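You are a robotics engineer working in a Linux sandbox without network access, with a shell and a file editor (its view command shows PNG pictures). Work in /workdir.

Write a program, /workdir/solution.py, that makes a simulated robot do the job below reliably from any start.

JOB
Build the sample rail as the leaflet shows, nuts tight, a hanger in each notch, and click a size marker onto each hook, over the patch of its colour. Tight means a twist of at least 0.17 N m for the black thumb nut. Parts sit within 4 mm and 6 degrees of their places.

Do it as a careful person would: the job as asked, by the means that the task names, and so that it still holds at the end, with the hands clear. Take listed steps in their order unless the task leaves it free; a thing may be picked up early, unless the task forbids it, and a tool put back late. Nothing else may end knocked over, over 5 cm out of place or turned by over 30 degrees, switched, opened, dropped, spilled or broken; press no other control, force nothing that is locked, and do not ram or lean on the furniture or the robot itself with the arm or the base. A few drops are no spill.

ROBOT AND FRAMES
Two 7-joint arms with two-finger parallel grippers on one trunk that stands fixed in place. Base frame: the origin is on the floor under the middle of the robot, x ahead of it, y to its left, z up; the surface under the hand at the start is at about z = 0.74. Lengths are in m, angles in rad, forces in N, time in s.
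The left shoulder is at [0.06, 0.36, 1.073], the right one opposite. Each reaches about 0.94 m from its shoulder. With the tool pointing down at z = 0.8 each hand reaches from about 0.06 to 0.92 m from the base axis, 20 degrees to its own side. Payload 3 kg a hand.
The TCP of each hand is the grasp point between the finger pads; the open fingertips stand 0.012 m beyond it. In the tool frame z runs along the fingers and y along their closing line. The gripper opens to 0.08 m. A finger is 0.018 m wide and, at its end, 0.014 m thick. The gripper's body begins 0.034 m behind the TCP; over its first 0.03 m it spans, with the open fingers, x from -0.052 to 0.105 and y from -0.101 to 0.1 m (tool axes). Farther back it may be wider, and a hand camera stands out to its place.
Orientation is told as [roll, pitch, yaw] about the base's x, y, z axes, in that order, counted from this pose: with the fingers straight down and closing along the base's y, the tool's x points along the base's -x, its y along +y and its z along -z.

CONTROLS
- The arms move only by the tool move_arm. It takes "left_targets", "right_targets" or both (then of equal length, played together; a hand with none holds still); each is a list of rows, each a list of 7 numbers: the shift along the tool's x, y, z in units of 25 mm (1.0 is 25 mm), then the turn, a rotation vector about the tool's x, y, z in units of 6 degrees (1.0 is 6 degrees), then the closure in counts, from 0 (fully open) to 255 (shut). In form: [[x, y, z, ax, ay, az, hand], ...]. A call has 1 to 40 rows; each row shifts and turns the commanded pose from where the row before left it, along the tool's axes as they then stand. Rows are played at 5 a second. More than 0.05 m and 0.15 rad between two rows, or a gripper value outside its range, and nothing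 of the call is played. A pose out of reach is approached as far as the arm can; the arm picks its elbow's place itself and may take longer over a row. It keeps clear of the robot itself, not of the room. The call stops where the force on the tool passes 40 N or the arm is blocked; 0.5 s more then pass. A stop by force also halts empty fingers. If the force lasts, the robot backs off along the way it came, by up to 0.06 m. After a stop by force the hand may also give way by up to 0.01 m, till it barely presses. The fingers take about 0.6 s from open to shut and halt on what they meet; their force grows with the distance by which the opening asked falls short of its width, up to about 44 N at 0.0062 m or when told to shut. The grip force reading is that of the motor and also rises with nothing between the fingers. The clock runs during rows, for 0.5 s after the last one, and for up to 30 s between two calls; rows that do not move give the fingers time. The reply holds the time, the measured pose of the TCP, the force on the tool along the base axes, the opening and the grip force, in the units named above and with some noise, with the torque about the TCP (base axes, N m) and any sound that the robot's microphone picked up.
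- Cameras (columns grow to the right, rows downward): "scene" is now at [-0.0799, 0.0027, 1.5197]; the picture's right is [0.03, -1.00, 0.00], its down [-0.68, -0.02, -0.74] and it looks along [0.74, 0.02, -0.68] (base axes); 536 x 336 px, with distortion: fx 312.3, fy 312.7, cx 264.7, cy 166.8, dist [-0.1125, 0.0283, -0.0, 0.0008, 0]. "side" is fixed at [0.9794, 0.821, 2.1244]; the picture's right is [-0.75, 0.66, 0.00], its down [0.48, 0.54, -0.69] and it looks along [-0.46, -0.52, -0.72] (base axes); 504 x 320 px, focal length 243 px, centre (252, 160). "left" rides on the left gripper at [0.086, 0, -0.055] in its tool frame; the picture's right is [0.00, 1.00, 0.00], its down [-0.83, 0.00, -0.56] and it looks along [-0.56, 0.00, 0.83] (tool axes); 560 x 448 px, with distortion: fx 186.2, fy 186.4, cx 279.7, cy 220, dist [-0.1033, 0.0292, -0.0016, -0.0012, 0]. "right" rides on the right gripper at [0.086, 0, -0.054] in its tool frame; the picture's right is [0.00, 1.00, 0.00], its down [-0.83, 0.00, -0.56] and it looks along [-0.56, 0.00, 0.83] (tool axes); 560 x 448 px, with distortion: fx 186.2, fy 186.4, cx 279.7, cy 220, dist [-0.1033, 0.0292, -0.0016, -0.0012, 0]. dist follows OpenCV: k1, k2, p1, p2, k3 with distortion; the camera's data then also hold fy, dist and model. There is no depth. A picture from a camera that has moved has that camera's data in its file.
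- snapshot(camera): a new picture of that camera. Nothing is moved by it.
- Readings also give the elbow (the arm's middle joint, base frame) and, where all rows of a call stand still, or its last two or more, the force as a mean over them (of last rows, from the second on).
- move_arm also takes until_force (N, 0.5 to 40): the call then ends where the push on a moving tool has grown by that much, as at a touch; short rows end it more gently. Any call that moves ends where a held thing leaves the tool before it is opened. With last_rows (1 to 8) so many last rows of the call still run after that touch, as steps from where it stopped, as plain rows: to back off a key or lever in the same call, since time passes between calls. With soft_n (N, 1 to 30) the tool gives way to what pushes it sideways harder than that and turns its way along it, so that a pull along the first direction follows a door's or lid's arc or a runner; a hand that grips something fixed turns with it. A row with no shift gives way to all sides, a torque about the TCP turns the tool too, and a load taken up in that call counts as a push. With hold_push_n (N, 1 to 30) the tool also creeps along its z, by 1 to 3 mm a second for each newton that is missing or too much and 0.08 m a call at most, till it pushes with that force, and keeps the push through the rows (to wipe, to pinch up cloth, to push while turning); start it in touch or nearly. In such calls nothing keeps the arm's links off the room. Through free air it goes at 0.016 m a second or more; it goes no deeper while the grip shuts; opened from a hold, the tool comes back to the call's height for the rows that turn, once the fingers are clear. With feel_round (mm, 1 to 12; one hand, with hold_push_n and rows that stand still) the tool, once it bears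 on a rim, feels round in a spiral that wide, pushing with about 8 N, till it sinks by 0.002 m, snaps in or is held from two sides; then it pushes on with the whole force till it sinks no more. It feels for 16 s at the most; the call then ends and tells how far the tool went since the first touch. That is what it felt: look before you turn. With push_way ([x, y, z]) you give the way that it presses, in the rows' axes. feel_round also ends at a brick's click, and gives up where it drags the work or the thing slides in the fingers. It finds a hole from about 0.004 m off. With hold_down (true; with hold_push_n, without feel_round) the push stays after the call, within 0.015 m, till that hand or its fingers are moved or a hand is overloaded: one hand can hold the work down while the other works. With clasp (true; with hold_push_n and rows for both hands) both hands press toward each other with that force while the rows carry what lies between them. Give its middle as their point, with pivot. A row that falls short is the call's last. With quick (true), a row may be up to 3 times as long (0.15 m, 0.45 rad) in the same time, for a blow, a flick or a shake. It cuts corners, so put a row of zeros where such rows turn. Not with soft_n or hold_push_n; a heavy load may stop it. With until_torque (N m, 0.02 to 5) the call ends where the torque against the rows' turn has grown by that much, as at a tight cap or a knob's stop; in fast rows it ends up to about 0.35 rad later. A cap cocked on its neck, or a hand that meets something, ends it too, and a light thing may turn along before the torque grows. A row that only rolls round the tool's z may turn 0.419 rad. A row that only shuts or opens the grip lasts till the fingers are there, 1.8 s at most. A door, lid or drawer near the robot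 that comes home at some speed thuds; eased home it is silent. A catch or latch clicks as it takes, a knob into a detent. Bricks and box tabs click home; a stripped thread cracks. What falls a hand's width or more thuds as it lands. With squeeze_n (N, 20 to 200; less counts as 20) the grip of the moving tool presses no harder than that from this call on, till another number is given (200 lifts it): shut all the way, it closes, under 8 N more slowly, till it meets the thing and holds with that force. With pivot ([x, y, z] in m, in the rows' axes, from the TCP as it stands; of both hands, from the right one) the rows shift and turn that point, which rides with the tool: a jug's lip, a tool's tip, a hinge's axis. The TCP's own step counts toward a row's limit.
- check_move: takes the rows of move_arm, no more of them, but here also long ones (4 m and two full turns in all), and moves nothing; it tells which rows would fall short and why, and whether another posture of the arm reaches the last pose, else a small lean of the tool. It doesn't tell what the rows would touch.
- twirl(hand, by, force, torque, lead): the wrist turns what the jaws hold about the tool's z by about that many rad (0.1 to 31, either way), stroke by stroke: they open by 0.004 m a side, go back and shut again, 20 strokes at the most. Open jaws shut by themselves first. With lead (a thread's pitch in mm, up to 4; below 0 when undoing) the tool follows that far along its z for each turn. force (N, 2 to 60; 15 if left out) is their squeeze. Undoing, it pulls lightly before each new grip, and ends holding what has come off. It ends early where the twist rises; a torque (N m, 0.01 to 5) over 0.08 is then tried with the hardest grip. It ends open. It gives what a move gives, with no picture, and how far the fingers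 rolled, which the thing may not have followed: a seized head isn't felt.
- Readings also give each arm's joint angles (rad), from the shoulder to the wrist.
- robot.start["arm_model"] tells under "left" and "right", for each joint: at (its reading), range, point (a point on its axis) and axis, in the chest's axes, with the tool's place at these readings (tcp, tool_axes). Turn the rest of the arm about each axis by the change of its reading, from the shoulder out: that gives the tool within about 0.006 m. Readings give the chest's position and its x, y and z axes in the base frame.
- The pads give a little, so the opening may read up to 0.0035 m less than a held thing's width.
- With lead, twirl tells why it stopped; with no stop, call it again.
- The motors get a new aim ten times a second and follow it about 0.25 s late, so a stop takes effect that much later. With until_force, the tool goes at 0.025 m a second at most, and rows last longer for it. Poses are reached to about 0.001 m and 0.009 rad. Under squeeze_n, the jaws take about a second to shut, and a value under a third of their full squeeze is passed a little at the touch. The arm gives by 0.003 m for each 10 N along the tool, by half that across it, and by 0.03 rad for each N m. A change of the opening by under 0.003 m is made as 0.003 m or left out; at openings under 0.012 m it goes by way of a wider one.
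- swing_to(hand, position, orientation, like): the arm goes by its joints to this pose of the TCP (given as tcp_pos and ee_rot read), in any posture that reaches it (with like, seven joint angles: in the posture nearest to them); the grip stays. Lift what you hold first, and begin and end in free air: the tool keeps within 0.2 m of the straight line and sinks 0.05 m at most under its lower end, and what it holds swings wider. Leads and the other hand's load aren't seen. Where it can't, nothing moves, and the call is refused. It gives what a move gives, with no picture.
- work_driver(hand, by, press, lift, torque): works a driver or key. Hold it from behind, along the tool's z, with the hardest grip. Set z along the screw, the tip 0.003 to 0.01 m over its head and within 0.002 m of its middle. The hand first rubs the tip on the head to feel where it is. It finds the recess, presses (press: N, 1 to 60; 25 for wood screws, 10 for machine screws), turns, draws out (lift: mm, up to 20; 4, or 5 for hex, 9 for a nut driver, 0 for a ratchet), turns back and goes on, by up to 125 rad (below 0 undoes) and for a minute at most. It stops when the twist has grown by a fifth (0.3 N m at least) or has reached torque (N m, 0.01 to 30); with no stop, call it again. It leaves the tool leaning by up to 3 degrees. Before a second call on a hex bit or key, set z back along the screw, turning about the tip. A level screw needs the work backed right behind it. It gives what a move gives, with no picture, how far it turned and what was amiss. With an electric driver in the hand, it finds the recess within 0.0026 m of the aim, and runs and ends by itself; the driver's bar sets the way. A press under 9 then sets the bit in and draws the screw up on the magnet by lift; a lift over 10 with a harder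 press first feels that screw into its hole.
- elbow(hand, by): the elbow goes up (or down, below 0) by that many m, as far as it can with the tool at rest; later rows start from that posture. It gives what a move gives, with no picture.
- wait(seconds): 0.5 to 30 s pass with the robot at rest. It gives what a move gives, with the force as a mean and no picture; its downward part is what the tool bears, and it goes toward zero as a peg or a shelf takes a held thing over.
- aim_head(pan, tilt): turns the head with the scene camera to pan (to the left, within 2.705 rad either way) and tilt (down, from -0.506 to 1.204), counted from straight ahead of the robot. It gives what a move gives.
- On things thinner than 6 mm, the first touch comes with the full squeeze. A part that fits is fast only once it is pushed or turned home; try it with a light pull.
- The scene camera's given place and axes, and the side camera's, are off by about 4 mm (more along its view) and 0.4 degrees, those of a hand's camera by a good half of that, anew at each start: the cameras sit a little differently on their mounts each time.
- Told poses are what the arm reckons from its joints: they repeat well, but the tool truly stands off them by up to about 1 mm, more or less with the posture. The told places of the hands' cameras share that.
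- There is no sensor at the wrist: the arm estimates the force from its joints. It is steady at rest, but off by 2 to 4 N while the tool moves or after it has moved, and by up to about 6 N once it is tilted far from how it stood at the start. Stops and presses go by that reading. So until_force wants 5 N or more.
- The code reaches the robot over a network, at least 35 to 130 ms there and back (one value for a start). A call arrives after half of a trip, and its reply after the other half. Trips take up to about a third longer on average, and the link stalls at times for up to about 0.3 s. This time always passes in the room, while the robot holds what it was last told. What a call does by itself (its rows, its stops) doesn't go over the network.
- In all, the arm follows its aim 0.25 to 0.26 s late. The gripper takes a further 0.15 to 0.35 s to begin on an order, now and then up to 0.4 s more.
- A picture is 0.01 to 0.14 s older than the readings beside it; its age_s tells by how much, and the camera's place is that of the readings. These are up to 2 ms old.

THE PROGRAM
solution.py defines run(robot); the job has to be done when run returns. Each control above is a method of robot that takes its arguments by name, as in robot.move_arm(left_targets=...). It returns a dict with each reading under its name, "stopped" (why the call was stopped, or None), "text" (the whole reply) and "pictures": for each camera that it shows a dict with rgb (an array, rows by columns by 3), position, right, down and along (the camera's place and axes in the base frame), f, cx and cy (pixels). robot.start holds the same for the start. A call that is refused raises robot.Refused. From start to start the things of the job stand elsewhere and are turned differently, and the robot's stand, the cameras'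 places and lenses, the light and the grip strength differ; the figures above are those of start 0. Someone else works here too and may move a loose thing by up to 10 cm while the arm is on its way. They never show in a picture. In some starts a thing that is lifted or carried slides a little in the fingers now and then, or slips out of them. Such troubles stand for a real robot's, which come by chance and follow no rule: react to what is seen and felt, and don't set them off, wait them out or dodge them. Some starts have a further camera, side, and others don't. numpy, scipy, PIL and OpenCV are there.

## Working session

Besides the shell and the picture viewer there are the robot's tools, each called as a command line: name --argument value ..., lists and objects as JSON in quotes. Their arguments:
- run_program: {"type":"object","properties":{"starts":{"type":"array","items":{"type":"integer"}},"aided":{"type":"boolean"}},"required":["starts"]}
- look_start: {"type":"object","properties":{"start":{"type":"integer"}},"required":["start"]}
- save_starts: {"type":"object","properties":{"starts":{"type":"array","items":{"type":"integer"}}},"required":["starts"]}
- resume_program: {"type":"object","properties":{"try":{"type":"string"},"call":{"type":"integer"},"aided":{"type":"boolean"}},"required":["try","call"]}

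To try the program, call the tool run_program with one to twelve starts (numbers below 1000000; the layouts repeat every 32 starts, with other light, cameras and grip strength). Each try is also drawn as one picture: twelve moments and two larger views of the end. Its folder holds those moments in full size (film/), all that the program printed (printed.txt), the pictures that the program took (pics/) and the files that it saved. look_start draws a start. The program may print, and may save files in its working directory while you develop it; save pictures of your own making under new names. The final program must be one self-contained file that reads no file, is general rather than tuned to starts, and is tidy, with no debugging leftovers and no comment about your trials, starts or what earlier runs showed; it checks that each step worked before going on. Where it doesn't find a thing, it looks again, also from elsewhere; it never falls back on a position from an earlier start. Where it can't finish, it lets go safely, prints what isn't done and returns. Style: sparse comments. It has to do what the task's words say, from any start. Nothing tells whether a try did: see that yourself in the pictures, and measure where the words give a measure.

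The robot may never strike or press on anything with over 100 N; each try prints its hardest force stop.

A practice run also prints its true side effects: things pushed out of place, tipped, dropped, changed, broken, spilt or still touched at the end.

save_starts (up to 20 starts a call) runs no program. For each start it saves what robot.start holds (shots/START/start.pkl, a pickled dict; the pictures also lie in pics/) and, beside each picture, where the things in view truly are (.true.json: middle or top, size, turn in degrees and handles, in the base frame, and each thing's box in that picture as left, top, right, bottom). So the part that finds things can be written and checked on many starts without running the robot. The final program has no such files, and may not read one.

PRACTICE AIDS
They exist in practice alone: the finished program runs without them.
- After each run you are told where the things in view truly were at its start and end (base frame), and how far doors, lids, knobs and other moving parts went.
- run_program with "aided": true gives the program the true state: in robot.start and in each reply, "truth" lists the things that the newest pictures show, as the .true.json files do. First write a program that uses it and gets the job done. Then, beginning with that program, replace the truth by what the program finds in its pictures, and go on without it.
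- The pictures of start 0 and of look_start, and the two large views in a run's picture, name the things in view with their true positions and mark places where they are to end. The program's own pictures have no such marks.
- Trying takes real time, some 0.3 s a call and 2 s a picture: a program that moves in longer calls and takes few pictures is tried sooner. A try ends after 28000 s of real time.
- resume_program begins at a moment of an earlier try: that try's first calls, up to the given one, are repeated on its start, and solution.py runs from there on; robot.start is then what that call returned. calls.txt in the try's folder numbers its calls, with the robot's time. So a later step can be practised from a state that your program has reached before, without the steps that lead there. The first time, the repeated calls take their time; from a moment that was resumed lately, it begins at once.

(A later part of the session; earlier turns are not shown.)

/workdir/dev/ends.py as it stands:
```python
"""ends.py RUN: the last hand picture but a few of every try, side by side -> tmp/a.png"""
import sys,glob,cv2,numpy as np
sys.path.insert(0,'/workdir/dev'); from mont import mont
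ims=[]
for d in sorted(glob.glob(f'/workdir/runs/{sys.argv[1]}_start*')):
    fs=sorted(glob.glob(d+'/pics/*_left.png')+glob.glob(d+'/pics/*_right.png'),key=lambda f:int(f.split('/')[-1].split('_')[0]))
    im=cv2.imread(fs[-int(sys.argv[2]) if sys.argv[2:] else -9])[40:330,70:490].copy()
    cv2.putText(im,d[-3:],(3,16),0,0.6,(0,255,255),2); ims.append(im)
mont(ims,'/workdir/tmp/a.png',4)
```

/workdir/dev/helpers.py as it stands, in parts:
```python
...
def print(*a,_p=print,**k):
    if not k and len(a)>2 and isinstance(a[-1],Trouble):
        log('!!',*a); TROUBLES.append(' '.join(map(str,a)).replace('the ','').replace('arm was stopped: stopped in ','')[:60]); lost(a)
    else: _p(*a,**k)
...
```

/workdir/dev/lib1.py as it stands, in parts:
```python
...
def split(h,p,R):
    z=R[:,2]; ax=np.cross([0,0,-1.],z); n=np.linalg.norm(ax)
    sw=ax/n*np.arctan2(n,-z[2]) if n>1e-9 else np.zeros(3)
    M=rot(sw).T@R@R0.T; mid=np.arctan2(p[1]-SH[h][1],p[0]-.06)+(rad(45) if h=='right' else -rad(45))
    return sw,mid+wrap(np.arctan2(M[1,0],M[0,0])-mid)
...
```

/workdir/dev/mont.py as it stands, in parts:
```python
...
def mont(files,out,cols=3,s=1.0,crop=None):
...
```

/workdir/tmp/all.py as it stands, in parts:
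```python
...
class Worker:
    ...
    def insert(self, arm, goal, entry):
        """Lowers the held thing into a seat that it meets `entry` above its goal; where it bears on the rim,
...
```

View /workdir/runs/054_start613/film.png

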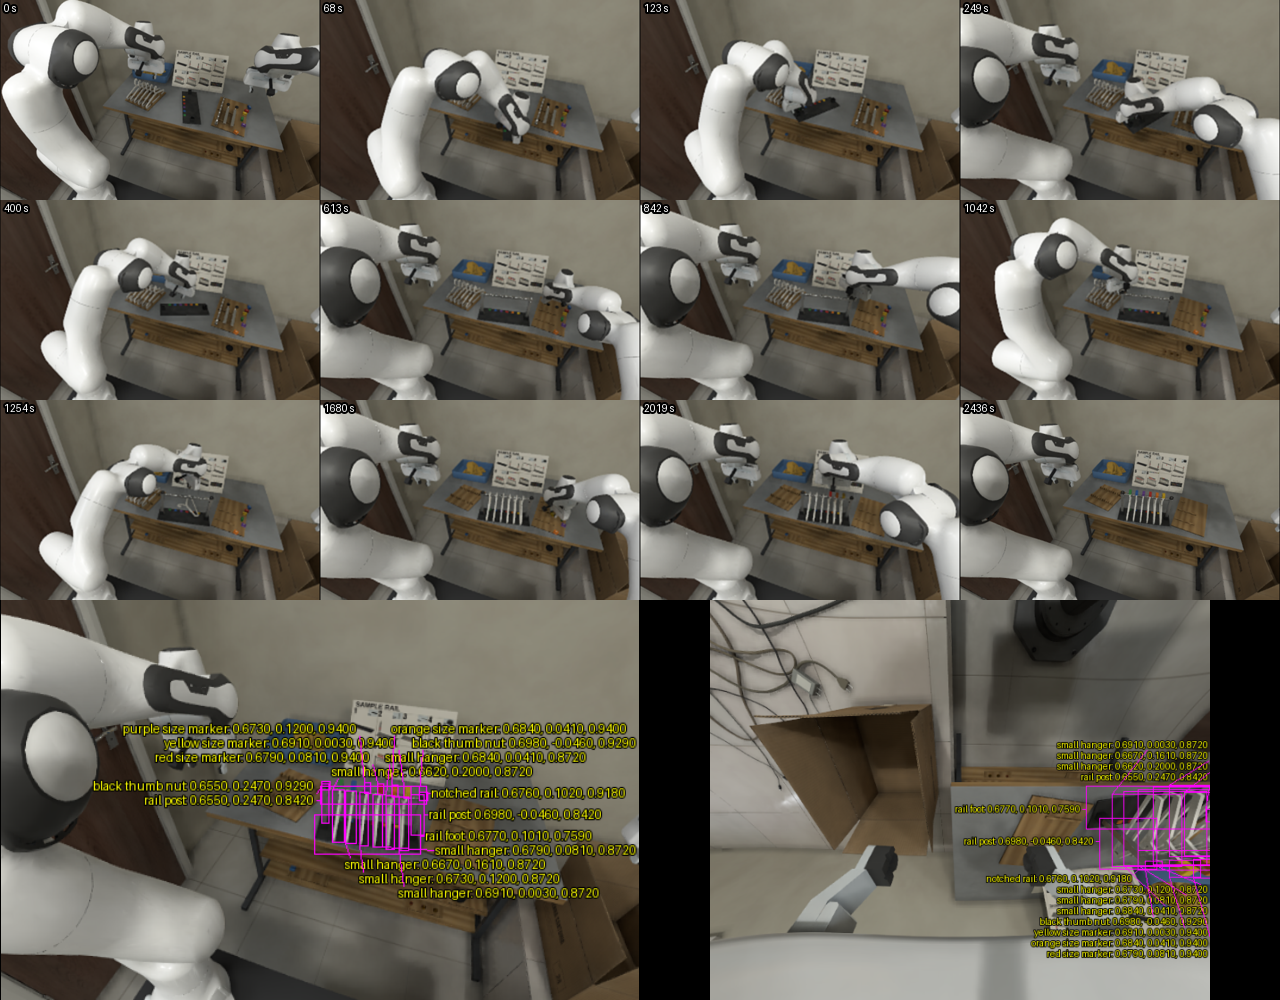

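run_program --starts '[624,625,626,627,628,629,630,631,632,633,634,635]' --aided false

```text
start 624: the program ran to its end; ended at 2132 s after 996 calls; force stops 0; side effects: none; picture: runs/055_start624/film.png
truly, at the start (base frame, m): rail foot middle [0.734, -0.058, 0.759], turned 134.0 degrees; rail post middle [0.733, -0.326, 0.765], turned -91.0 degrees; rail post middle [0.731, -0.374, 0.765], turned -91.0 degrees; notched rail middle [0.776, -0.279, 0.765], turned -1.0 degrees; small hanger middle [0.703, 0.366, 0.812], turned 18.0 degrees; small hanger middle [0.714, 0.332, 0.812], turned 18.0 degrees; small hanger middle [0.725, 0.297, 0.812], turned 18.0 degrees; small hanger middle [0.737, 0.263, 0.812], turned 18.0 degrees; small hanger middle [0.748, 0.229, 0.812], turned 18.0 degrees; small hanger middle [0.759, 0.195, 0.812], turned 18.0 degrees; black thumb nut middle [0.885, -0.328, 0.754], turned 179.0 degrees; black thumb nut middle [0.883, -0.382, 0.754], turned 179.0 degrees; yellow size marker middle [0.753, -0.414, 0.756], turned 93.0 degrees; orange size marker middle [0.604, -0.327, 0.754], turned 125.0 degrees; red size marker middle [0.84, -0.492, 0.748], turned 179.0 degrees; purple size marker middle [0.841, -0.422, 0.756], turned 113.0 degrees
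truly, at the end (base frame, m): rail foot middle [0.647, -0.051, 0.759], turned 76.0 degrees; rail post middle [0.61, -0.195, 0.842], turned -16.0 degrees; rail post middle [0.683, 0.092, 0.842], turned -106.0 degrees; notched rail middle [0.646, -0.05, 0.918], turned 76.0 degrees; small hanger middle [0.671, 0.047, 0.872], turned 165.0 degrees; small hanger middle [0.662, 0.008, 0.872], turned 166.0 degrees; small hanger middle [0.651, -0.032, 0.872], turned 166.0 degrees; small hanger middle [0.642, -0.07, 0.872], turned 166.0 degrees; small hanger middle [0.632, -0.109, 0.872], turned 166.0 degrees; small hanger middle [0.622, -0.148, 0.872], turned 166.0 degrees; black thumb nut middle [0.61, -0.195, 0.929], turned -167.0 degrees; black thumb nut middle [0.683, 0.092, 0.929], turned -18.0 degrees; yellow size marker middle [0.622, -0.148, 0.94], turned -14.0 degrees; orange size marker middle [0.632, -0.109, 0.94], turned 166.0 degrees; red size marker middle [0.642, -0.07, 0.94], turned 166.0 degrees; purple size marker middle [0.651, -0.032, 0.94], turned 166.0 degrees
nut 2 - the right arm was stopped: stopped in row 9 (right hand): the held thing left the tool; the commanded pose is now the measured one
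nut 2 - the nut is not where it should be
marker 0 - the right arm was stopped: stopped in row 11 (right hand): the held thing left the tool; the commanded pose is now the measured one

start 625: the program ran to its end; ended at 2015 s after 988 calls; force stops 1, the hardest at 41 N; side effects: none; picture: runs/055_start625/film.png
truly, at the start (base frame, m): rail foot middle [0.758, -0.096, 0.759], turned -7.0 degrees; rail post middle [0.713, -0.35, 0.765], turned -90.0 degrees; rail post middle [0.713, -0.398, 0.765], turned -90.0 degrees; notched rail middle [0.755, -0.302, 0.765], turned 0.0 degrees; small hanger middle [0.784, 0.338, 0.812], turned 10.0 degrees; small hanger middle [0.79, 0.302, 0.812], turned 10.0 degrees; small hanger middle [0.796, 0.267, 0.812], turned 10.0 degrees; small hanger middle [0.803, 0.231, 0.812], turned 10.0 degrees; small hanger middle [0.809, 0.196, 0.812], turned 10.0 degrees; small hanger middle [0.815, 0.16, 0.812], turned 10.0 degrees; black thumb nut middle [0.856, -0.359, 0.754], turned 48.0 degrees; black thumb nut middle [0.87, -0.476, 0.754], turned -170.0 degrees; yellow size marker middle [0.782, -0.455, 0.758], turned 0.0 degrees; orange size marker middle [0.591, -0.386, 0.756], turned -112.0 degrees; red size marker middle [0.665, -0.494, 0.753], turned -100.0 degrees; purple size marker middle [0.692, -0.437, 0.756], turned -95.0 degrees
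truly, at the end (base frame, m): rail foot middle [0.622, -0.041, 0.759], turned 97.0 degrees; rail post middle [0.64, -0.188, 0.842], turned 6.0 degrees; rail post middle [0.605, 0.106, 0.842], turned 5.0 degrees; notched rail middle [0.623, -0.041, 0.918], turned 97.0 degrees; small hanger middle [0.611, 0.06, 0.872], turned -173.0 degrees; small hanger middle [0.616, 0.02, 0.872], turned -173.0 degrees; small hanger middle [0.621, -0.02, 0.872], turned -174.0 degrees; small hanger middle [0.625, -0.061, 0.872], turned -173.0 degrees; small hanger middle [0.63, -0.1, 0.872], turned -173.0 degrees; small hanger middle [0.635, -0.139, 0.872], turned -173.0 degrees; black thumb nut middle [0.64, -0.188, 0.929], turned 28.0 degrees; black thumb nut middle [0.605, 0.106, 0.929], turned -130.0 degrees; yellow size marker middle [0.635, -0.139, 0.94], turned 7.0 degrees; orange size marker middle [0.63, -0.1, 0.94], turned -173.0 degrees; red size marker middle [0.625, -0.061, 0.94], turned -173.0 degrees; purple size marker middle [0.621, -0.02, 0.94], turned -174.0 degrees

start 626: the program ran to its end; ended at 1905 s after 958 calls; force stops 0; side effects: none; picture: runs/055_start626/film.png
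truly, at the start (base frame, m): rail foot middle [0.751, 0.037, 0.759], turned -108.0 degrees; rail post middle [0.713, -0.25, 0.765], turned -90.0 degrees; rail post middle [0.713, -0.298, 0.765], turned -90.0 degrees; notched rail middle [0.755, -0.202, 0.765], turned 0.0 degrees; small hanger middle [0.725, 0.466, 0.812], turned -2.0 degrees; small hanger middle [0.724, 0.43, 0.812], turned -2.0 degrees; small hanger middle [0.723, 0.394, 0.812], turned -2.0 degrees; small hanger middle [0.721, 0.358, 0.812], turned -2.0 degrees; small hanger middle [0.72, 0.322, 0.812], turned -2.0 degrees; small hanger middle [0.719, 0.286, 0.812], turned -2.0 degrees; black thumb nut middle [0.865, -0.248, 0.754], turned 180.0 degrees; black thumb nut middle [0.865, -0.302, 0.754], turned 180.0 degrees; yellow size marker middle [0.716, -0.343, 0.756], turned -91.0 degrees; orange size marker middle [0.614, -0.384, 0.756], turned 0.0 degrees; red size marker middle [0.836, -0.355, 0.758], turned 0.0 degrees; purple size marker middle [0.721, -0.398, 0.753], turned 111.0 degrees
truly, at the end (base frame, m): rail foot middle [0.659, 0.052, 0.759], turned 97.0 degrees; rail post middle [0.677, -0.095, 0.842], turned 5.0 degrees; rail post middle [0.641, 0.199, 0.842], turned 5.0 degrees; notched rail middle [0.659, 0.052, 0.918], turned 98.0 degrees; small hanger middle [0.646, 0.15, 0.872], turned -172.0 degrees; small hanger middle [0.651, 0.112, 0.872], turned -172.0 degrees; small hanger middle [0.656, 0.071, 0.872], turned -172.0 degrees; small hanger middle [0.662, 0.032, 0.872], turned -172.0 degrees; small hanger middle [0.667, -0.008, 0.872], turned -172.0 degrees; small hanger middle [0.672, -0.046, 0.872], turned -173.0 degrees; black thumb nut middle [0.677, -0.095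, 0.929], turned 133.0 degrees; black thumb nut middle [0.641, 0.199, 0.929], turned -138.0 degrees; yellow size marker middle [0.672, -0.046, 0.94], turned -173.0 degrees; orange size marker middle [0.667, -0.008, 0.94], turned 8.0 degrees; red size marker middle [0.662, 0.032, 0.94], turned 7.0 degrees; purple size marker middle [0.656, 0.071, 0.94], turned -172.0 degrees

start 627: the program ran to its end; ended at 1858 s after 915 calls; force stops 0; side effects: none; picture: runs/055_start627/film.png
truly, at the start (base frame, m): rail foot middle [0.734, -0.055, 0.759], turned 57.0 degrees; rail post middle [0.718, -0.343, 0.765], turned -92.0 degrees; rail post middle [0.716, -0.391, 0.765], turned -92.0 degrees; notched rail middle [0.762, -0.297, 0.765], turned -2.0 degrees; small hanger middle [0.737, 0.353, 0.812], turned 9.0 degrees; small hanger middle [0.742, 0.318, 0.812], turned 9.0 degrees; small hanger middle [0.748, 0.282, 0.812], turned 9.0 degrees; small hanger middle [0.753, 0.247, 0.812], turned 9.0 degrees; small hanger middle [0.759, 0.211, 0.812], turned 9.0 degrees; small hanger middle [0.764, 0.176, 0.812], turned 9.0 degrees; black thumb nut middle [0.87, -0.348, 0.754], turned 178.0 degrees; black thumb nut middle [0.808, -0.495, 0.746], turned -72.0 degrees; yellow size marker middle [0.898, -0.43, 0.756], turned 83.0 degrees; orange size marker middle [0.621, -0.444, 0.758], turned -2.0 degrees; red size marker middle [0.836, -0.453, 0.758], turned -2.0 degrees; purple size marker middle [0.679, -0.468, 0.756], turned -65.0 degrees
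truly, at the end (base frame, m): rail foot middle [0.641, -0.054, 0.759], turned 86.0 degrees; rail post middle [0.633, -0.201, 0.842], turned -5.0 degrees; rail post middle [0.651, 0.094, 0.842], turned -5.0 degrees; notched rail middle [0.642, -0.053, 0.918], turned 87.0 degrees; small hanger middle [0.648, 0.046, 0.873], turned 177.0 degrees; small hanger middle [0.646, 0.005, 0.872], turned 177.0 degrees; small hanger middle [0.643, -0.034, 0.872], turned 177.0 degrees; small hanger middle [0.641, -0.073, 0.872], turned 177.0 degrees; small hanger middle [0.639, -0.113, 0.872], turned 177.0 degrees; small hanger middle [0.637, -0.153, 0.872], turned 177.0 degrees; black thumb nut middle [0.633, -0.201, 0.929], turned 129.0 degrees; black thumb nut middle [0.652, 0.093, 0.929], turned 71.0 degrees; yellow size marker middle [0.638, -0.153, 0.94], turned -3.0 degrees; orange size marker middle [0.64, -0.113, 0.94], turned -3.0 degrees; red size marker middle [0.642, -0.073, 0.94], turned -3.0 degrees; purple size marker middle [0.644, -0.034, 0.94], turned 177.0 degrees
marker 0 - the right arm was stopped: stopped in row 6 (right hand): the held thing left the tool; the commanded pose is now the measured one

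start 628: the program ran to its end; ended at 1922 s after 914 calls; force stops 0; side effects: none; picture: runs/055_start628/film.png
truly, at the start (base frame, m): rail foot middle [0.756, 0.102, 0.759], turned 176.0 degrees; rail post middle [0.694, -0.21, 0.765], turned -85.0 degrees; rail post middle [0.698, -0.258, 0.765], turned -85.0 degrees; notched rail middle [0.693, -0.148, 0.765], turned -171.0 degrees; small hanger middle [0.789, 0.513, 0.812], turned -19.0 degrees; small hanger middle [0.777, 0.479, 0.812], turned -19.0 degrees; small hanger middle [0.765, 0.445, 0.812], turned -19.0 degrees; small hanger middle [0.753, 0.411, 0.812], turned -19.0 degrees; small hanger middle [0.742, 0.377, 0.812], turned -19.0 degrees; small hanger middle [0.73, 0.342, 0.812], turned -19.0 degrees; black thumb nut middle [0.822, -0.193, 0.754], turned 14.0 degrees; black thumb nut middle [0.875, -0.191, 0.754], turned -71.0 degrees; yellow size marker middle [0.772, -0.309, 0.758], turned 5.0 degrees; orange size marker middle [0.611, -0.323, 0.758], turned 5.0 degrees; red size marker middle [0.866, -0.292, 0.756], turned -65.0 degrees; purple size marker middle [0.657, -0.302, 0.756], turned 5.0 degrees
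truly, at the end (base frame, m): rail foot middle [0.641, 0.064, 0.759], turned 87.0 degrees; rail post middle [0.632, -0.084, 0.842], turned -5.0 degrees; rail post middle [0.649, 0.212, 0.842], turned -5.0 degrees; notched rail middle [0.64, 0.064, 0.918], turned -94.0 degrees; small hanger middle [0.647, 0.166, 0.872], turned 177.0 degrees; small hanger middle [0.644, 0.125, 0.872], turned 176.0 degrees; small hanger middle [0.642, 0.085, 0.872], turned 177.0 degrees; small hanger middle [0.64, 0.046, 0.872], turned 177.0 degrees; small hanger middle [0.637, 0.006, 0.872], turned 177.0 degrees; small hanger middle [0.634, -0.034, 0.872], turned 176.0 degrees; black thumb nut middle [0.632, -0.084, 0.929], turned -65.0 degrees; black thumb nut middle [0.649, 0.212, 0.929], turned -56.0 degrees; yellow size marker middle [0.634, -0.034, 0.94], turned -4.0 degrees; orange size marker middle [0.637, 0.006, 0.94], turned -3.0 degrees; red size marker middle [0.639, 0.046, 0.94], turned 177.0 degrees; purple size marker middle [0.642, 0.085, 0.94], turned -3.0 degrees

start 629: the program ran to its end; ended at 1870 s after 922 calls; force stops 0; side effects: none; picture: runs/055_start629/film.png
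truly, at the start (base frame, m): rail foot middle [0.718, 0.039, 0.759], turned -58.0 degrees; rail post middle [0.72, -0.249, 0.765], turned -91.0 degrees; rail post middle [0.719, -0.297, 0.765], turned -91.0 degrees; notched rail middle [0.762, -0.202, 0.765], turned -1.0 degrees; small hanger middle [0.788, 0.468, 0.812], turned 5.0 degrees; small hanger middle [0.791, 0.433, 0.812], turned 5.0 degrees; small hanger middle [0.794, 0.397, 0.812], turned 5.0 degrees; small hanger middle [0.797, 0.361, 0.812], turned 5.0 degrees; small hanger middle [0.8, 0.325, 0.812], turned 5.0 degrees; small hanger middle [0.803, 0.289, 0.812], turned 5.0 degrees; black thumb nut middle [0.872, -0.249, 0.754], turned 179.0 degrees; black thumb nut middle [0.852, -0.323, 0.754], turned 51.0 degrees; yellow size marker middle [0.785, -0.382, 0.756], turned -136.0 degrees; orange size marker middle [0.605, -0.376, 0.756], turned 174.0 degrees; red size marker middle [0.849, -0.381, 0.756], turned 67.0 degrees; purple size marker middle [0.679, -0.354, 0.758], turned -1.0 degrees
truly, at the end (base frame, m): rail foot middle [0.657, 0.044, 0.759], turned 88.0 degrees; rail post middle [0.651, -0.104, 0.842], turned -4.0 degrees; rail post middle [0.664, 0.193, 0.842], turned -93.0 degrees; notched rail middle [0.658, 0.044, 0.918], turned 88.0 degrees; small hanger middle [0.663, 0.146, 0.873], turned 177.0 degrees; small hanger middle [0.661, 0.105, 0.873], turned 178.0 degrees; small hanger middle [0.66, 0.065, 0.873], turned 178.0 degrees; small hanger middle [0.658, 0.025, 0.872], turned 178.0 degrees; small hanger middle [0.656, -0.014, 0.872], turned 177.0 degrees; small hanger middle [0.654, -0.054, 0.872], turned 178.0 degrees; black thumb nut middle [0.651, -0.104, 0.929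], turned 125.0 degrees; black thumb nut middle [0.664, 0.193, 0.929], turned 116.0 degrees; yellow size marker middle [0.654, -0.054, 0.94], turned 178.0 degrees; orange size marker middle [0.656, -0.014, 0.94], turned 177.0 degrees; red size marker middle [0.658, 0.025, 0.94], turned 178.0 degrees; purple size marker middle [0.66, 0.065, 0.94], turned -2.0 degrees

start 630: the program ran to its end; ended at 1905 s after 930 calls; force stops 0; side effects: none; picture: runs/055_start630/film.png
truly, at the start (base frame, m): rail foot middle [0.746, 0.077, 0.759], turned 159.0 degrees; rail post middle [0.705, -0.139, 0.765], turned -90.0 degrees; rail post middle [0.705, -0.187, 0.765], turned -90.0 degrees; notched rail middle [0.747, -0.091, 0.765], turned 0.0 degrees; small hanger middle [0.699, 0.567, 0.812], turned 16.0 degrees; small hanger middle [0.709, 0.533, 0.812], turned 16.0 degrees; small hanger middle [0.719, 0.498, 0.812], turned 16.0 degrees; small hanger middle [0.728, 0.463, 0.812], turned 16.0 degrees; small hanger middle [0.738, 0.429, 0.812], turned 16.0 degrees; small hanger middle [0.748, 0.394, 0.812], turned 16.0 degrees; black thumb nut middle [0.837, -0.252, 0.754], turned -152.0 degrees; black thumb nut middle [0.857, -0.191, 0.754], turned 180.0 degrees; yellow size marker middle [0.851, -0.152, 0.756], turned -94.0 degrees; orange size marker middle [0.612, -0.224, 0.756], turned -105.0 degrees; red size marker middle [0.882, -0.27, 0.756], turned 2.0 degrees; purple size marker middle [0.698, -0.293, 0.748], turned 179.0 degrees
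truly, at the end (base frame, m): rail foot middle [0.629, 0.122, 0.759], turned 96.0 degrees; rail post middle [0.643, -0.025, 0.842], turned 4.0 degrees; rail post middle [0.614, 0.269, 0.842], turned -85.0 degrees; notched rail middle [0.628, 0.121, 0.918], turned 96.0 degrees; small hanger middle [0.618, 0.221, 0.872], turned -174.0 degrees; small hanger middle [0.622, 0.181, 0.872], turned -174.0 degrees; small hanger middle [0.626, 0.141, 0.872], turned -174.0 degrees; small hanger middle [0.63, 0.101, 0.872], turned -174.0 degrees; small hanger middle [0.635, 0.063, 0.872], turned -174.0 degrees; small hanger middle [0.639, 0.023, 0.872], turned -174.0 degrees; black thumb nut middle [0.614, 0.269, 0.929], turned -46.0 degrees; black thumb nut middle [0.643, -0.025, 0.929], turned 162.0 degrees; yellow size marker middle [0.639, 0.023, 0.94], turned -174.0 degrees; orange size marker middle [0.635, 0.063, 0.94], turned -174.0 degrees; red size marker middle [0.63, 0.101, 0.94], turned 6.0 degrees; purple size marker middle [0.627, 0.141, 0.94], turned -173.0 degrees

start 631: the program ran to its end; ended at 1780 s after 879 calls; force stops 0; side effects: none; picture: runs/055_start631/film.png
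truly, at the start (base frame, m): rail foot middle [0.76, -0.087, 0.759], turned 167.0 degrees; rail post middle [0.713, -0.35, 0.765], turned -90.0 degrees; rail post middle [0.713, -0.398, 0.765], turned -90.0 degrees; notched rail middle [0.755, -0.302, 0.765], turned 0.0 degrees; small hanger middle [0.75, 0.365, 0.812], turned -7.0 degrees; small hanger middle [0.745, 0.329, 0.812], turned -7.0 degrees; small hanger middle [0.741, 0.293, 0.812], turned -7.0 degrees; small hanger middle [0.736, 0.258, 0.812], turned -7.0 degrees; small hanger middle [0.732, 0.222, 0.812], turned -7.0 degrees; small hanger middle [0.728, 0.186, 0.812], turned -7.0 degrees; black thumb nut middle [0.818, -0.494, 0.748], turned -137.0 degrees; black thumb nut middle [0.896, -0.4, 0.754], turned -107.0 degrees; yellow size marker middle [0.782, -0.455, 0.758], turned 0.0 degrees; orange size marker middle [0.59, -0.388, 0.756], turned 140.0 degrees; red size marker middle [0.836, -0.455, 0.758], turned 0.0 degrees; purple size marker middle [0.674, -0.455, 0.758], turned 0.0 degrees
truly, at the end (base frame, m): rail foot middle [0.642, -0.02, 0.759], turned 93.0 degrees; rail post middle [0.65, -0.167, 0.842], turned 2.0 degrees; rail post middle [0.633, 0.128, 0.842], turned 2.0 degrees; notched rail middle [0.641, -0.02, 0.918], turned 93.0 degrees; small hanger middle [0.635, 0.081, 0.872], turned -176.0 degrees; small hanger middle [0.637, 0.039, 0.872], turned -176.0 degrees; small hanger middle [0.64, 0.001, 0.872], turned -176.0 degrees; small hanger middle [0.642, -0.041, 0.872], turned -176.0 degrees; small hanger middle [0.645, -0.079, 0.872], turned -176.0 degrees; small hanger middle [0.647, -0.12, 0.872], turned -176.0 degrees; black thumb nut middle [0.633, 0.128,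 0.929], turned 148.0 degrees; black thumb nut middle [0.65, -0.167, 0.929], turned -95.0 degrees; yellow size marker middle [0.647, -0.12, 0.94], turned 4.0 degrees; orange size marker middle [0.645, -0.079, 0.94], turned -176.0 degrees; red size marker middle [0.642, -0.041, 0.94], turned 4.0 degrees; purple size marker middle [0.64, 0.001, 0.94], turned 4.0 degrees

start 632: the program ran to its end; ended at 1882 s after 898 calls; force stops 0; side effects: none; picture: runs/055_start632/film.png
truly, at the start (base frame, m): rail foot middle [0.735, -0.018, 0.759], turned 88.0 degrees; rail post middle [0.713, -0.3, 0.765], turned -90.0 degrees; rail post middle [0.713, -0.348, 0.765], turned -90.0 degrees; notched rail middle [0.755, -0.252, 0.765], turned 0.0 degrees; small hanger middle [0.77, 0.388, 0.812], turned -2.0 degrees; small hanger middle [0.769, 0.352, 0.812], turned -2.0 degrees; small hanger middle [0.767, 0.316, 0.812], turned -2.0 degrees; small hanger middle [0.766, 0.28, 0.812], turned -2.0 degrees; small hanger middle [0.764, 0.244, 0.812], turned -2.0 degrees; small hanger middle [0.763, 0.208, 0.812], turned -2.0 degrees; black thumb nut middle [0.896, -0.297, 0.754], turned -7.0 degrees; black thumb nut middle [0.836, -0.35, 0.754], turned -17.0 degrees; yellow size marker middle [0.782, -0.433, 0.756], turned 94.0 degrees; orange size marker middle [0.585, -0.339, 0.754], turned -168.0 degrees; red size marker middle [0.833, -0.432, 0.756], turned -178.0 degrees; purple size marker middle [0.674, -0.405, 0.758], turned 0.0 degrees
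truly, at the end (base frame, m): rail foot middle [0.656, -0.005, 0.759], turned 88.0 degrees; rail post middle [0.65, -0.153, 0.842], turned -4.0 degrees; rail post middle [0.662, 0.144, 0.842], turned -3.0 degrees; notched rail middle [0.656, -0.005, 0.918], turned 88.0 degrees; small hanger middle [0.661, 0.095, 0.872], turned 178.0 degrees; small hanger middle [0.659, 0.056, 0.872], turned 178.0 degrees; small hanger middle [0.658, 0.015, 0.872], turned 178.0 degrees; small hanger middle [0.656, -0.024, 0.872], turned 178.0 degrees; small hanger middle [0.655, -0.063, 0.872], turned 178.0 degrees; small hanger middle [0.653, -0.103, 0.872], turned 178.0 degrees; black thumb nut middle [0.663, 0.144, 0.929], turned 16.0 degrees; black thumb nut middle [0.65, -0.153, 0.929], turned -11.0 degrees; yellow size marker middle [0.653, -0.103, 0.94], turned -2.0 degrees; orange size marker middle [0.655, -0.063, 0.94], turned 177.0 degrees; red size marker middle [0.656, -0.024, 0.94], turned 178.0 degrees; purple size marker middle [0.658, 0.015, 0.94], turned -2.0 degrees
marker 2 - something is in the way to the red

start 633: the program ran to its end; ended at 1791 s after 848 calls; force stops 0; side effects: none; picture: runs/055_start633/film.png
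truly, at the start (base frame, m): rail foot middle [0.65, 0.039, 0.759], turned 86.0 degrees; rail post middle [0.713, -0.25, 0.765], turned -90.0 degrees; rail post middle [0.713, -0.298, 0.765], turned -90.0 degrees; notched rail middle [0.755, -0.202, 0.765], turned 0.0 degrees; small hanger middle [0.779, 0.464, 0.812], turned -18.0 degrees; small hanger middle [0.768, 0.429, 0.812], turned -18.0 degrees; small hanger middle [0.756, 0.395, 0.812], turned -18.0 degrees; small hanger middle [0.745, 0.361, 0.812], turned -18.0 degrees; small hanger middle [0.734, 0.327, 0.812], turned -18.0 degrees; small hanger middle [0.722, 0.293, 0.812], turned -18.0 degrees; black thumb nut middle [0.865, -0.248, 0.754], turned 180.0 degrees; black thumb nut middle [0.865, -0.302, 0.754], turned 180.0 degrees; yellow size marker middle [0.734, -0.409, 0.75], turned 7.0 degrees; orange size marker middle [0.926, -0.372, 0.754], turned 108.0 degrees; red size marker middle [0.836, -0.355, 0.758], turned 0.0 degrees; purple size marker middle [0.674, -0.355, 0.758], turned 0.0 degrees
truly, at the end (base frame, m): rail foot middle [0.647, 0.012, 0.759], turned 86.0 degrees; rail post middle [0.636, -0.135, 0.842], turned -6.0 degrees; rail post middle [0.658, 0.159, 0.842], turned -6.0 degrees; notched rail middle [0.646, 0.013, 0.918], turned 86.0 degrees; small hanger middle [0.654, 0.112, 0.872], turned 176.0 degrees; small hanger middle [0.651, 0.072, 0.872], turned 176.0 degrees; small hanger middle [0.648, 0.033, 0.872], turned 176.0 degrees; small hanger middle [0.645, -0.007, 0.872], turned 176.0 degrees; small hanger middle [0.642, -0.048, 0.872], turned 176.0 degrees; small hanger middle [0.639, -0.088, 0.872], turned 175.0 degrees; black thumb nut middle [0.636, -0.135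, 0.929], turned 134.0 degrees; black thumb nut middle [0.659, 0.159, 0.929], turned -138.0 degrees; yellow size marker middle [0.639, -0.088, 0.94], turned -5.0 degrees; orange size marker middle [0.642, -0.048, 0.94], turned 176.0 degrees; red size marker middle [0.645, -0.007, 0.94], turned -4.0 degrees; purple size marker middle [0.648, 0.033, 0.94], turned -4.0 degrees

start 634: the program ran to its end; ended at 2050 s after 973 calls; force stops 0; side effects: none; picture: runs/055_start634/film.png
truly, at the start (base frame, m): rail foot middle [0.751, 0.003, 0.759], turned -44.0 degrees; rail post middle [0.734, -0.294, 0.765], turned -93.0 degrees; rail post middle [0.731, -0.342, 0.765], turned -93.0 degrees; notched rail middle [0.778, -0.249, 0.765], turned -3.0 degrees; small hanger middle [0.731, 0.403, 0.812], turned -6.0 degrees; small hanger middle [0.727, 0.367, 0.812], turned -6.0 degrees; small hanger middle [0.723, 0.331, 0.812], turned -6.0 degrees; small hanger middle [0.72, 0.296, 0.812], turned -6.0 degrees; small hanger middle [0.716, 0.26, 0.812], turned -6.0 degrees; small hanger middle [0.712, 0.224, 0.812], turned -6.0 degrees; black thumb nut middle [0.886, -0.301, 0.754], turned 177.0 degrees; black thumb nut middle [0.882, -0.355, 0.754], turned 177.0 degrees; yellow size marker middle [0.801, -0.447, 0.752], turned 146.0 degrees; orange size marker middle [0.614, -0.414, 0.756], turned 18.0 degrees; red size marker middle [0.85, -0.406, 0.758], turned -3.0 degrees; purple size marker middle [0.731, -0.443, 0.751], turned 4.0 degrees
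truly, at the end (base frame, m): rail foot middle [0.647, 0.002, 0.759], turned 91.0 degrees; rail post middle [0.649, -0.146, 0.842], turned -1.0 degrees; rail post middle [0.646, 0.15, 0.842], turned -91.0 degrees; notched rail middle [0.646, 0.002, 0.918], turned 91.0 degrees; small hanger middle [0.645, 0.104, 0.872], turned -179.0 degrees; small hanger middle [0.645, 0.062, 0.872], turned -179.0 degrees; small hanger middle [0.646, 0.023, 0.872], turned -179.0 degrees; small hanger middle [0.646, -0.018, 0.872], turned -179.0 degrees; small hanger middle [0.646, -0.058, 0.872], turned -179.0 degrees; small hanger middle [0.648, -0.097, 0.872], turned -179.0 degrees; black thumb nut middle [0.649, -0.146, 0.929], turned 131.0 degrees; black thumb nut middle [0.646, 0.15, 0.929], turned -106.0 degrees; yellow size marker middle [0.648, -0.097, 0.94], turned -180.0 degrees; orange size marker middle [0.646, -0.058, 0.94], turned 0.0 degrees; red size marker middle [0.646, -0.018, 0.94], turned 1.0 degrees; purple size marker middle [0.646, 0.023, 0.94], turned -180.0 degrees
truly, parts that move: dispatch carton front flap turns from -90 (shut) to 60 (open) degrees: 6 at the start, 6 to 6 on the way, 6 at the end

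start 635: the program ran to its end; ended at 2596 s after 1241 calls; force stops 0; side effects: none; picture: runs/055_start635/film.png
truly, at the start (base frame, m): rail foot middle [0.744, 0.056, 0.759], turned 146.0 degrees; rail post middle [0.713, -0.25, 0.765], turned -90.0 degrees; rail post middle [0.713, -0.298, 0.765], turned -90.0 degrees; notched rail middle [0.755, -0.202, 0.765], turned 0.0 degrees; small hanger middle [0.731, 0.45, 0.812], turned -12.0 degrees; small hanger middle [0.724, 0.415, 0.812], turned -12.0 degrees; small hanger middle [0.716, 0.38, 0.812], turned -12.0 degrees; small hanger middle [0.709, 0.345, 0.812], turned -12.0 degrees; small hanger middle [0.702, 0.31, 0.812], turned -12.0 degrees; small hanger middle [0.694, 0.274, 0.812], turned -12.0 degrees; black thumb nut middle [0.837, -0.243, 0.754], turned 37.0 degrees; black thumb nut middle [0.875, -0.395, 0.748], turned -132.0 degrees; yellow size marker middle [0.725, -0.337, 0.756], turned 168.0 degrees; orange size marker middle [0.622, -0.339, 0.756], turned -130.0 degrees; red size marker middle [0.799, -0.365, 0.756], turned -40.0 degrees; purple size marker middle [0.674, -0.355, 0.758], turned 0.0 degrees
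truly, at the end (base frame, m): rail foot middle [0.648, 0.031, 0.759], turned 101.0 degrees; rail post middle [0.675, -0.115, 0.842], turned 10.0 degrees; rail post middle [0.621, 0.177, 0.842], turned 10.0 degrees; notched rail middle [0.648, 0.031, 0.918], turned 101.0 degrees; small hanger middle [0.629, 0.13, 0.872], turned -169.0 degrees; small hanger middle [0.637, 0.09, 0.872], turned -169.0 degrees; small hanger middle [0.645, 0.051, 0.872], turned -169.0 degrees; small hanger middle [0.652, 0.012, 0.872], turned -169.0 degrees; small hanger middle [0.66, -0.029, 0.872], turned -169.0 degrees; small hanger middle [0.668, -0.067, 0.872], turned -169.0 degrees; black thumb nut middle [0.621, 0.177, 0.929], turned 119.0 degrees; black thumb nut middle [0.676, -0.115, 0.929], turned -52.0 degrees; yellow size marker middle [0.668, -0.067, 0.94], turned -169.0 degrees; orange size marker middle [0.661, -0.029, 0.94], turned -169.0 degrees; red size marker middle [0.653, 0.012, 0.94], turned 11.0 degrees; purple size marker middle [0.645, 0.051, 0.94], turned 12.0 degrees
nut 1 - the nut is not where it should be
hanger 4 - the left arm was stopped: stopped in row 36 (left hand): the held thing left the tool; the commanded pose is now the measured one
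marker 4 - the right arm was stopped: stopped in row 12 (right hand): the held thing left the tool; the commanded pose is now the measured one
marker 4 - no blue is to be seen
marker 4 - no blue is to be seen
marker 4 - no blue is to be seen
marker 4 - no blue is to be seen
marker 4 - no blue is to be seen
marker 4 - no blue is to be seen
marker 4 - no blue is to be seen
marker 4 - no blue is to be seen
marker 4 - no blue is to be seen
marker 4 - no blue is to be seen
marker 4 - no blue is to be seen
Not done: marker 4, review
```

```bash
cd /workdir; python dev/ends.py 055 10; ls runs/055_start635/pics | tail -14
```

```text
983_right.json
983_right.png
984_left.json
984_left.png
987_left.json
987_left.png
989_left.json
989_left.png
994_left.json
994_left.png
996_left.json
996_left.png
999_right.json
999_right.png
```

View /workdir/tmp/a.png

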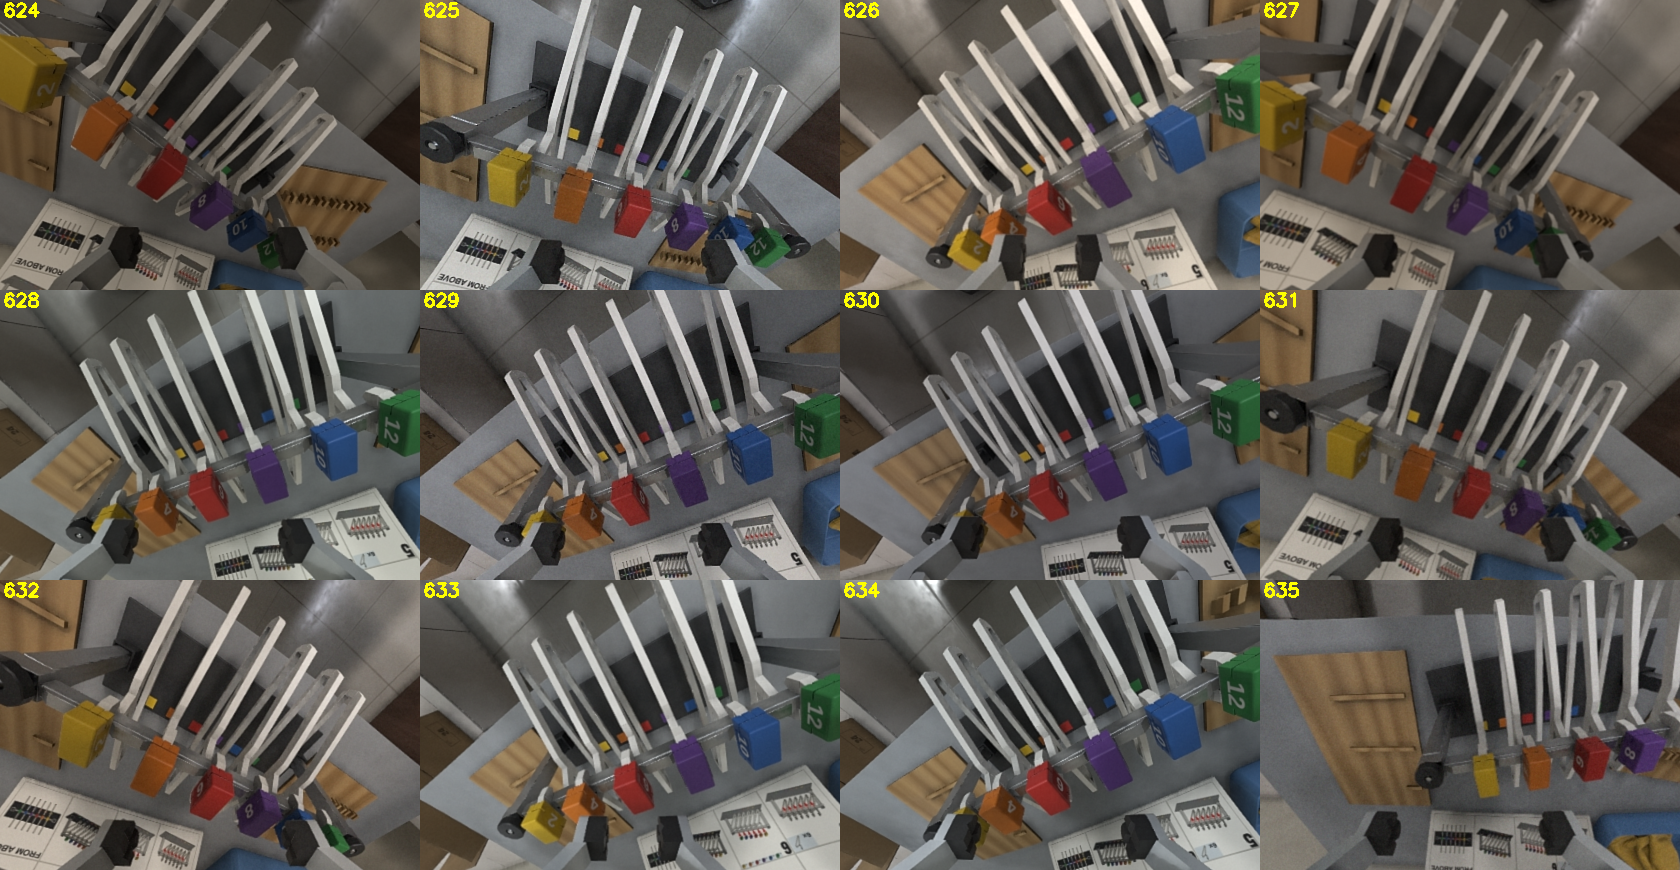

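```bash
cd /workdir && python - <<'E'
import sys,glob,cv2
sys.path.insert(0,'dev'); from mont import mont
fs=sorted(glob.glob('runs/055_start635/pics/*.png'),key=lambda f:int(f.split('/')[-1].split('_')[0]))
print([f.split('/')[-1] for f in fs[-16:]])
ims=[]
for f in fs[-14:-2]:
    im=cv2.resize(cv2.imread(f),(560,448)); cv2.putText(im,f.split('/')[-1],(3,16),0,0.6,(0,255,255),2); ims.append(im)
mont(ims,'tmp/a.png',4)
E
```

```text
['1263_left.png', '1265_left.png', '1270_left.png', '1272_left.png', '1275_right.png', '1277_right.png', '1279_scene.png', '1281_left.png', '1283_left.png', '1286_right.png', '1288_right.png', '1290_right.png', '1293_scene.png', '1294_left.png', '1297_left.png', '1300_left.png']
```

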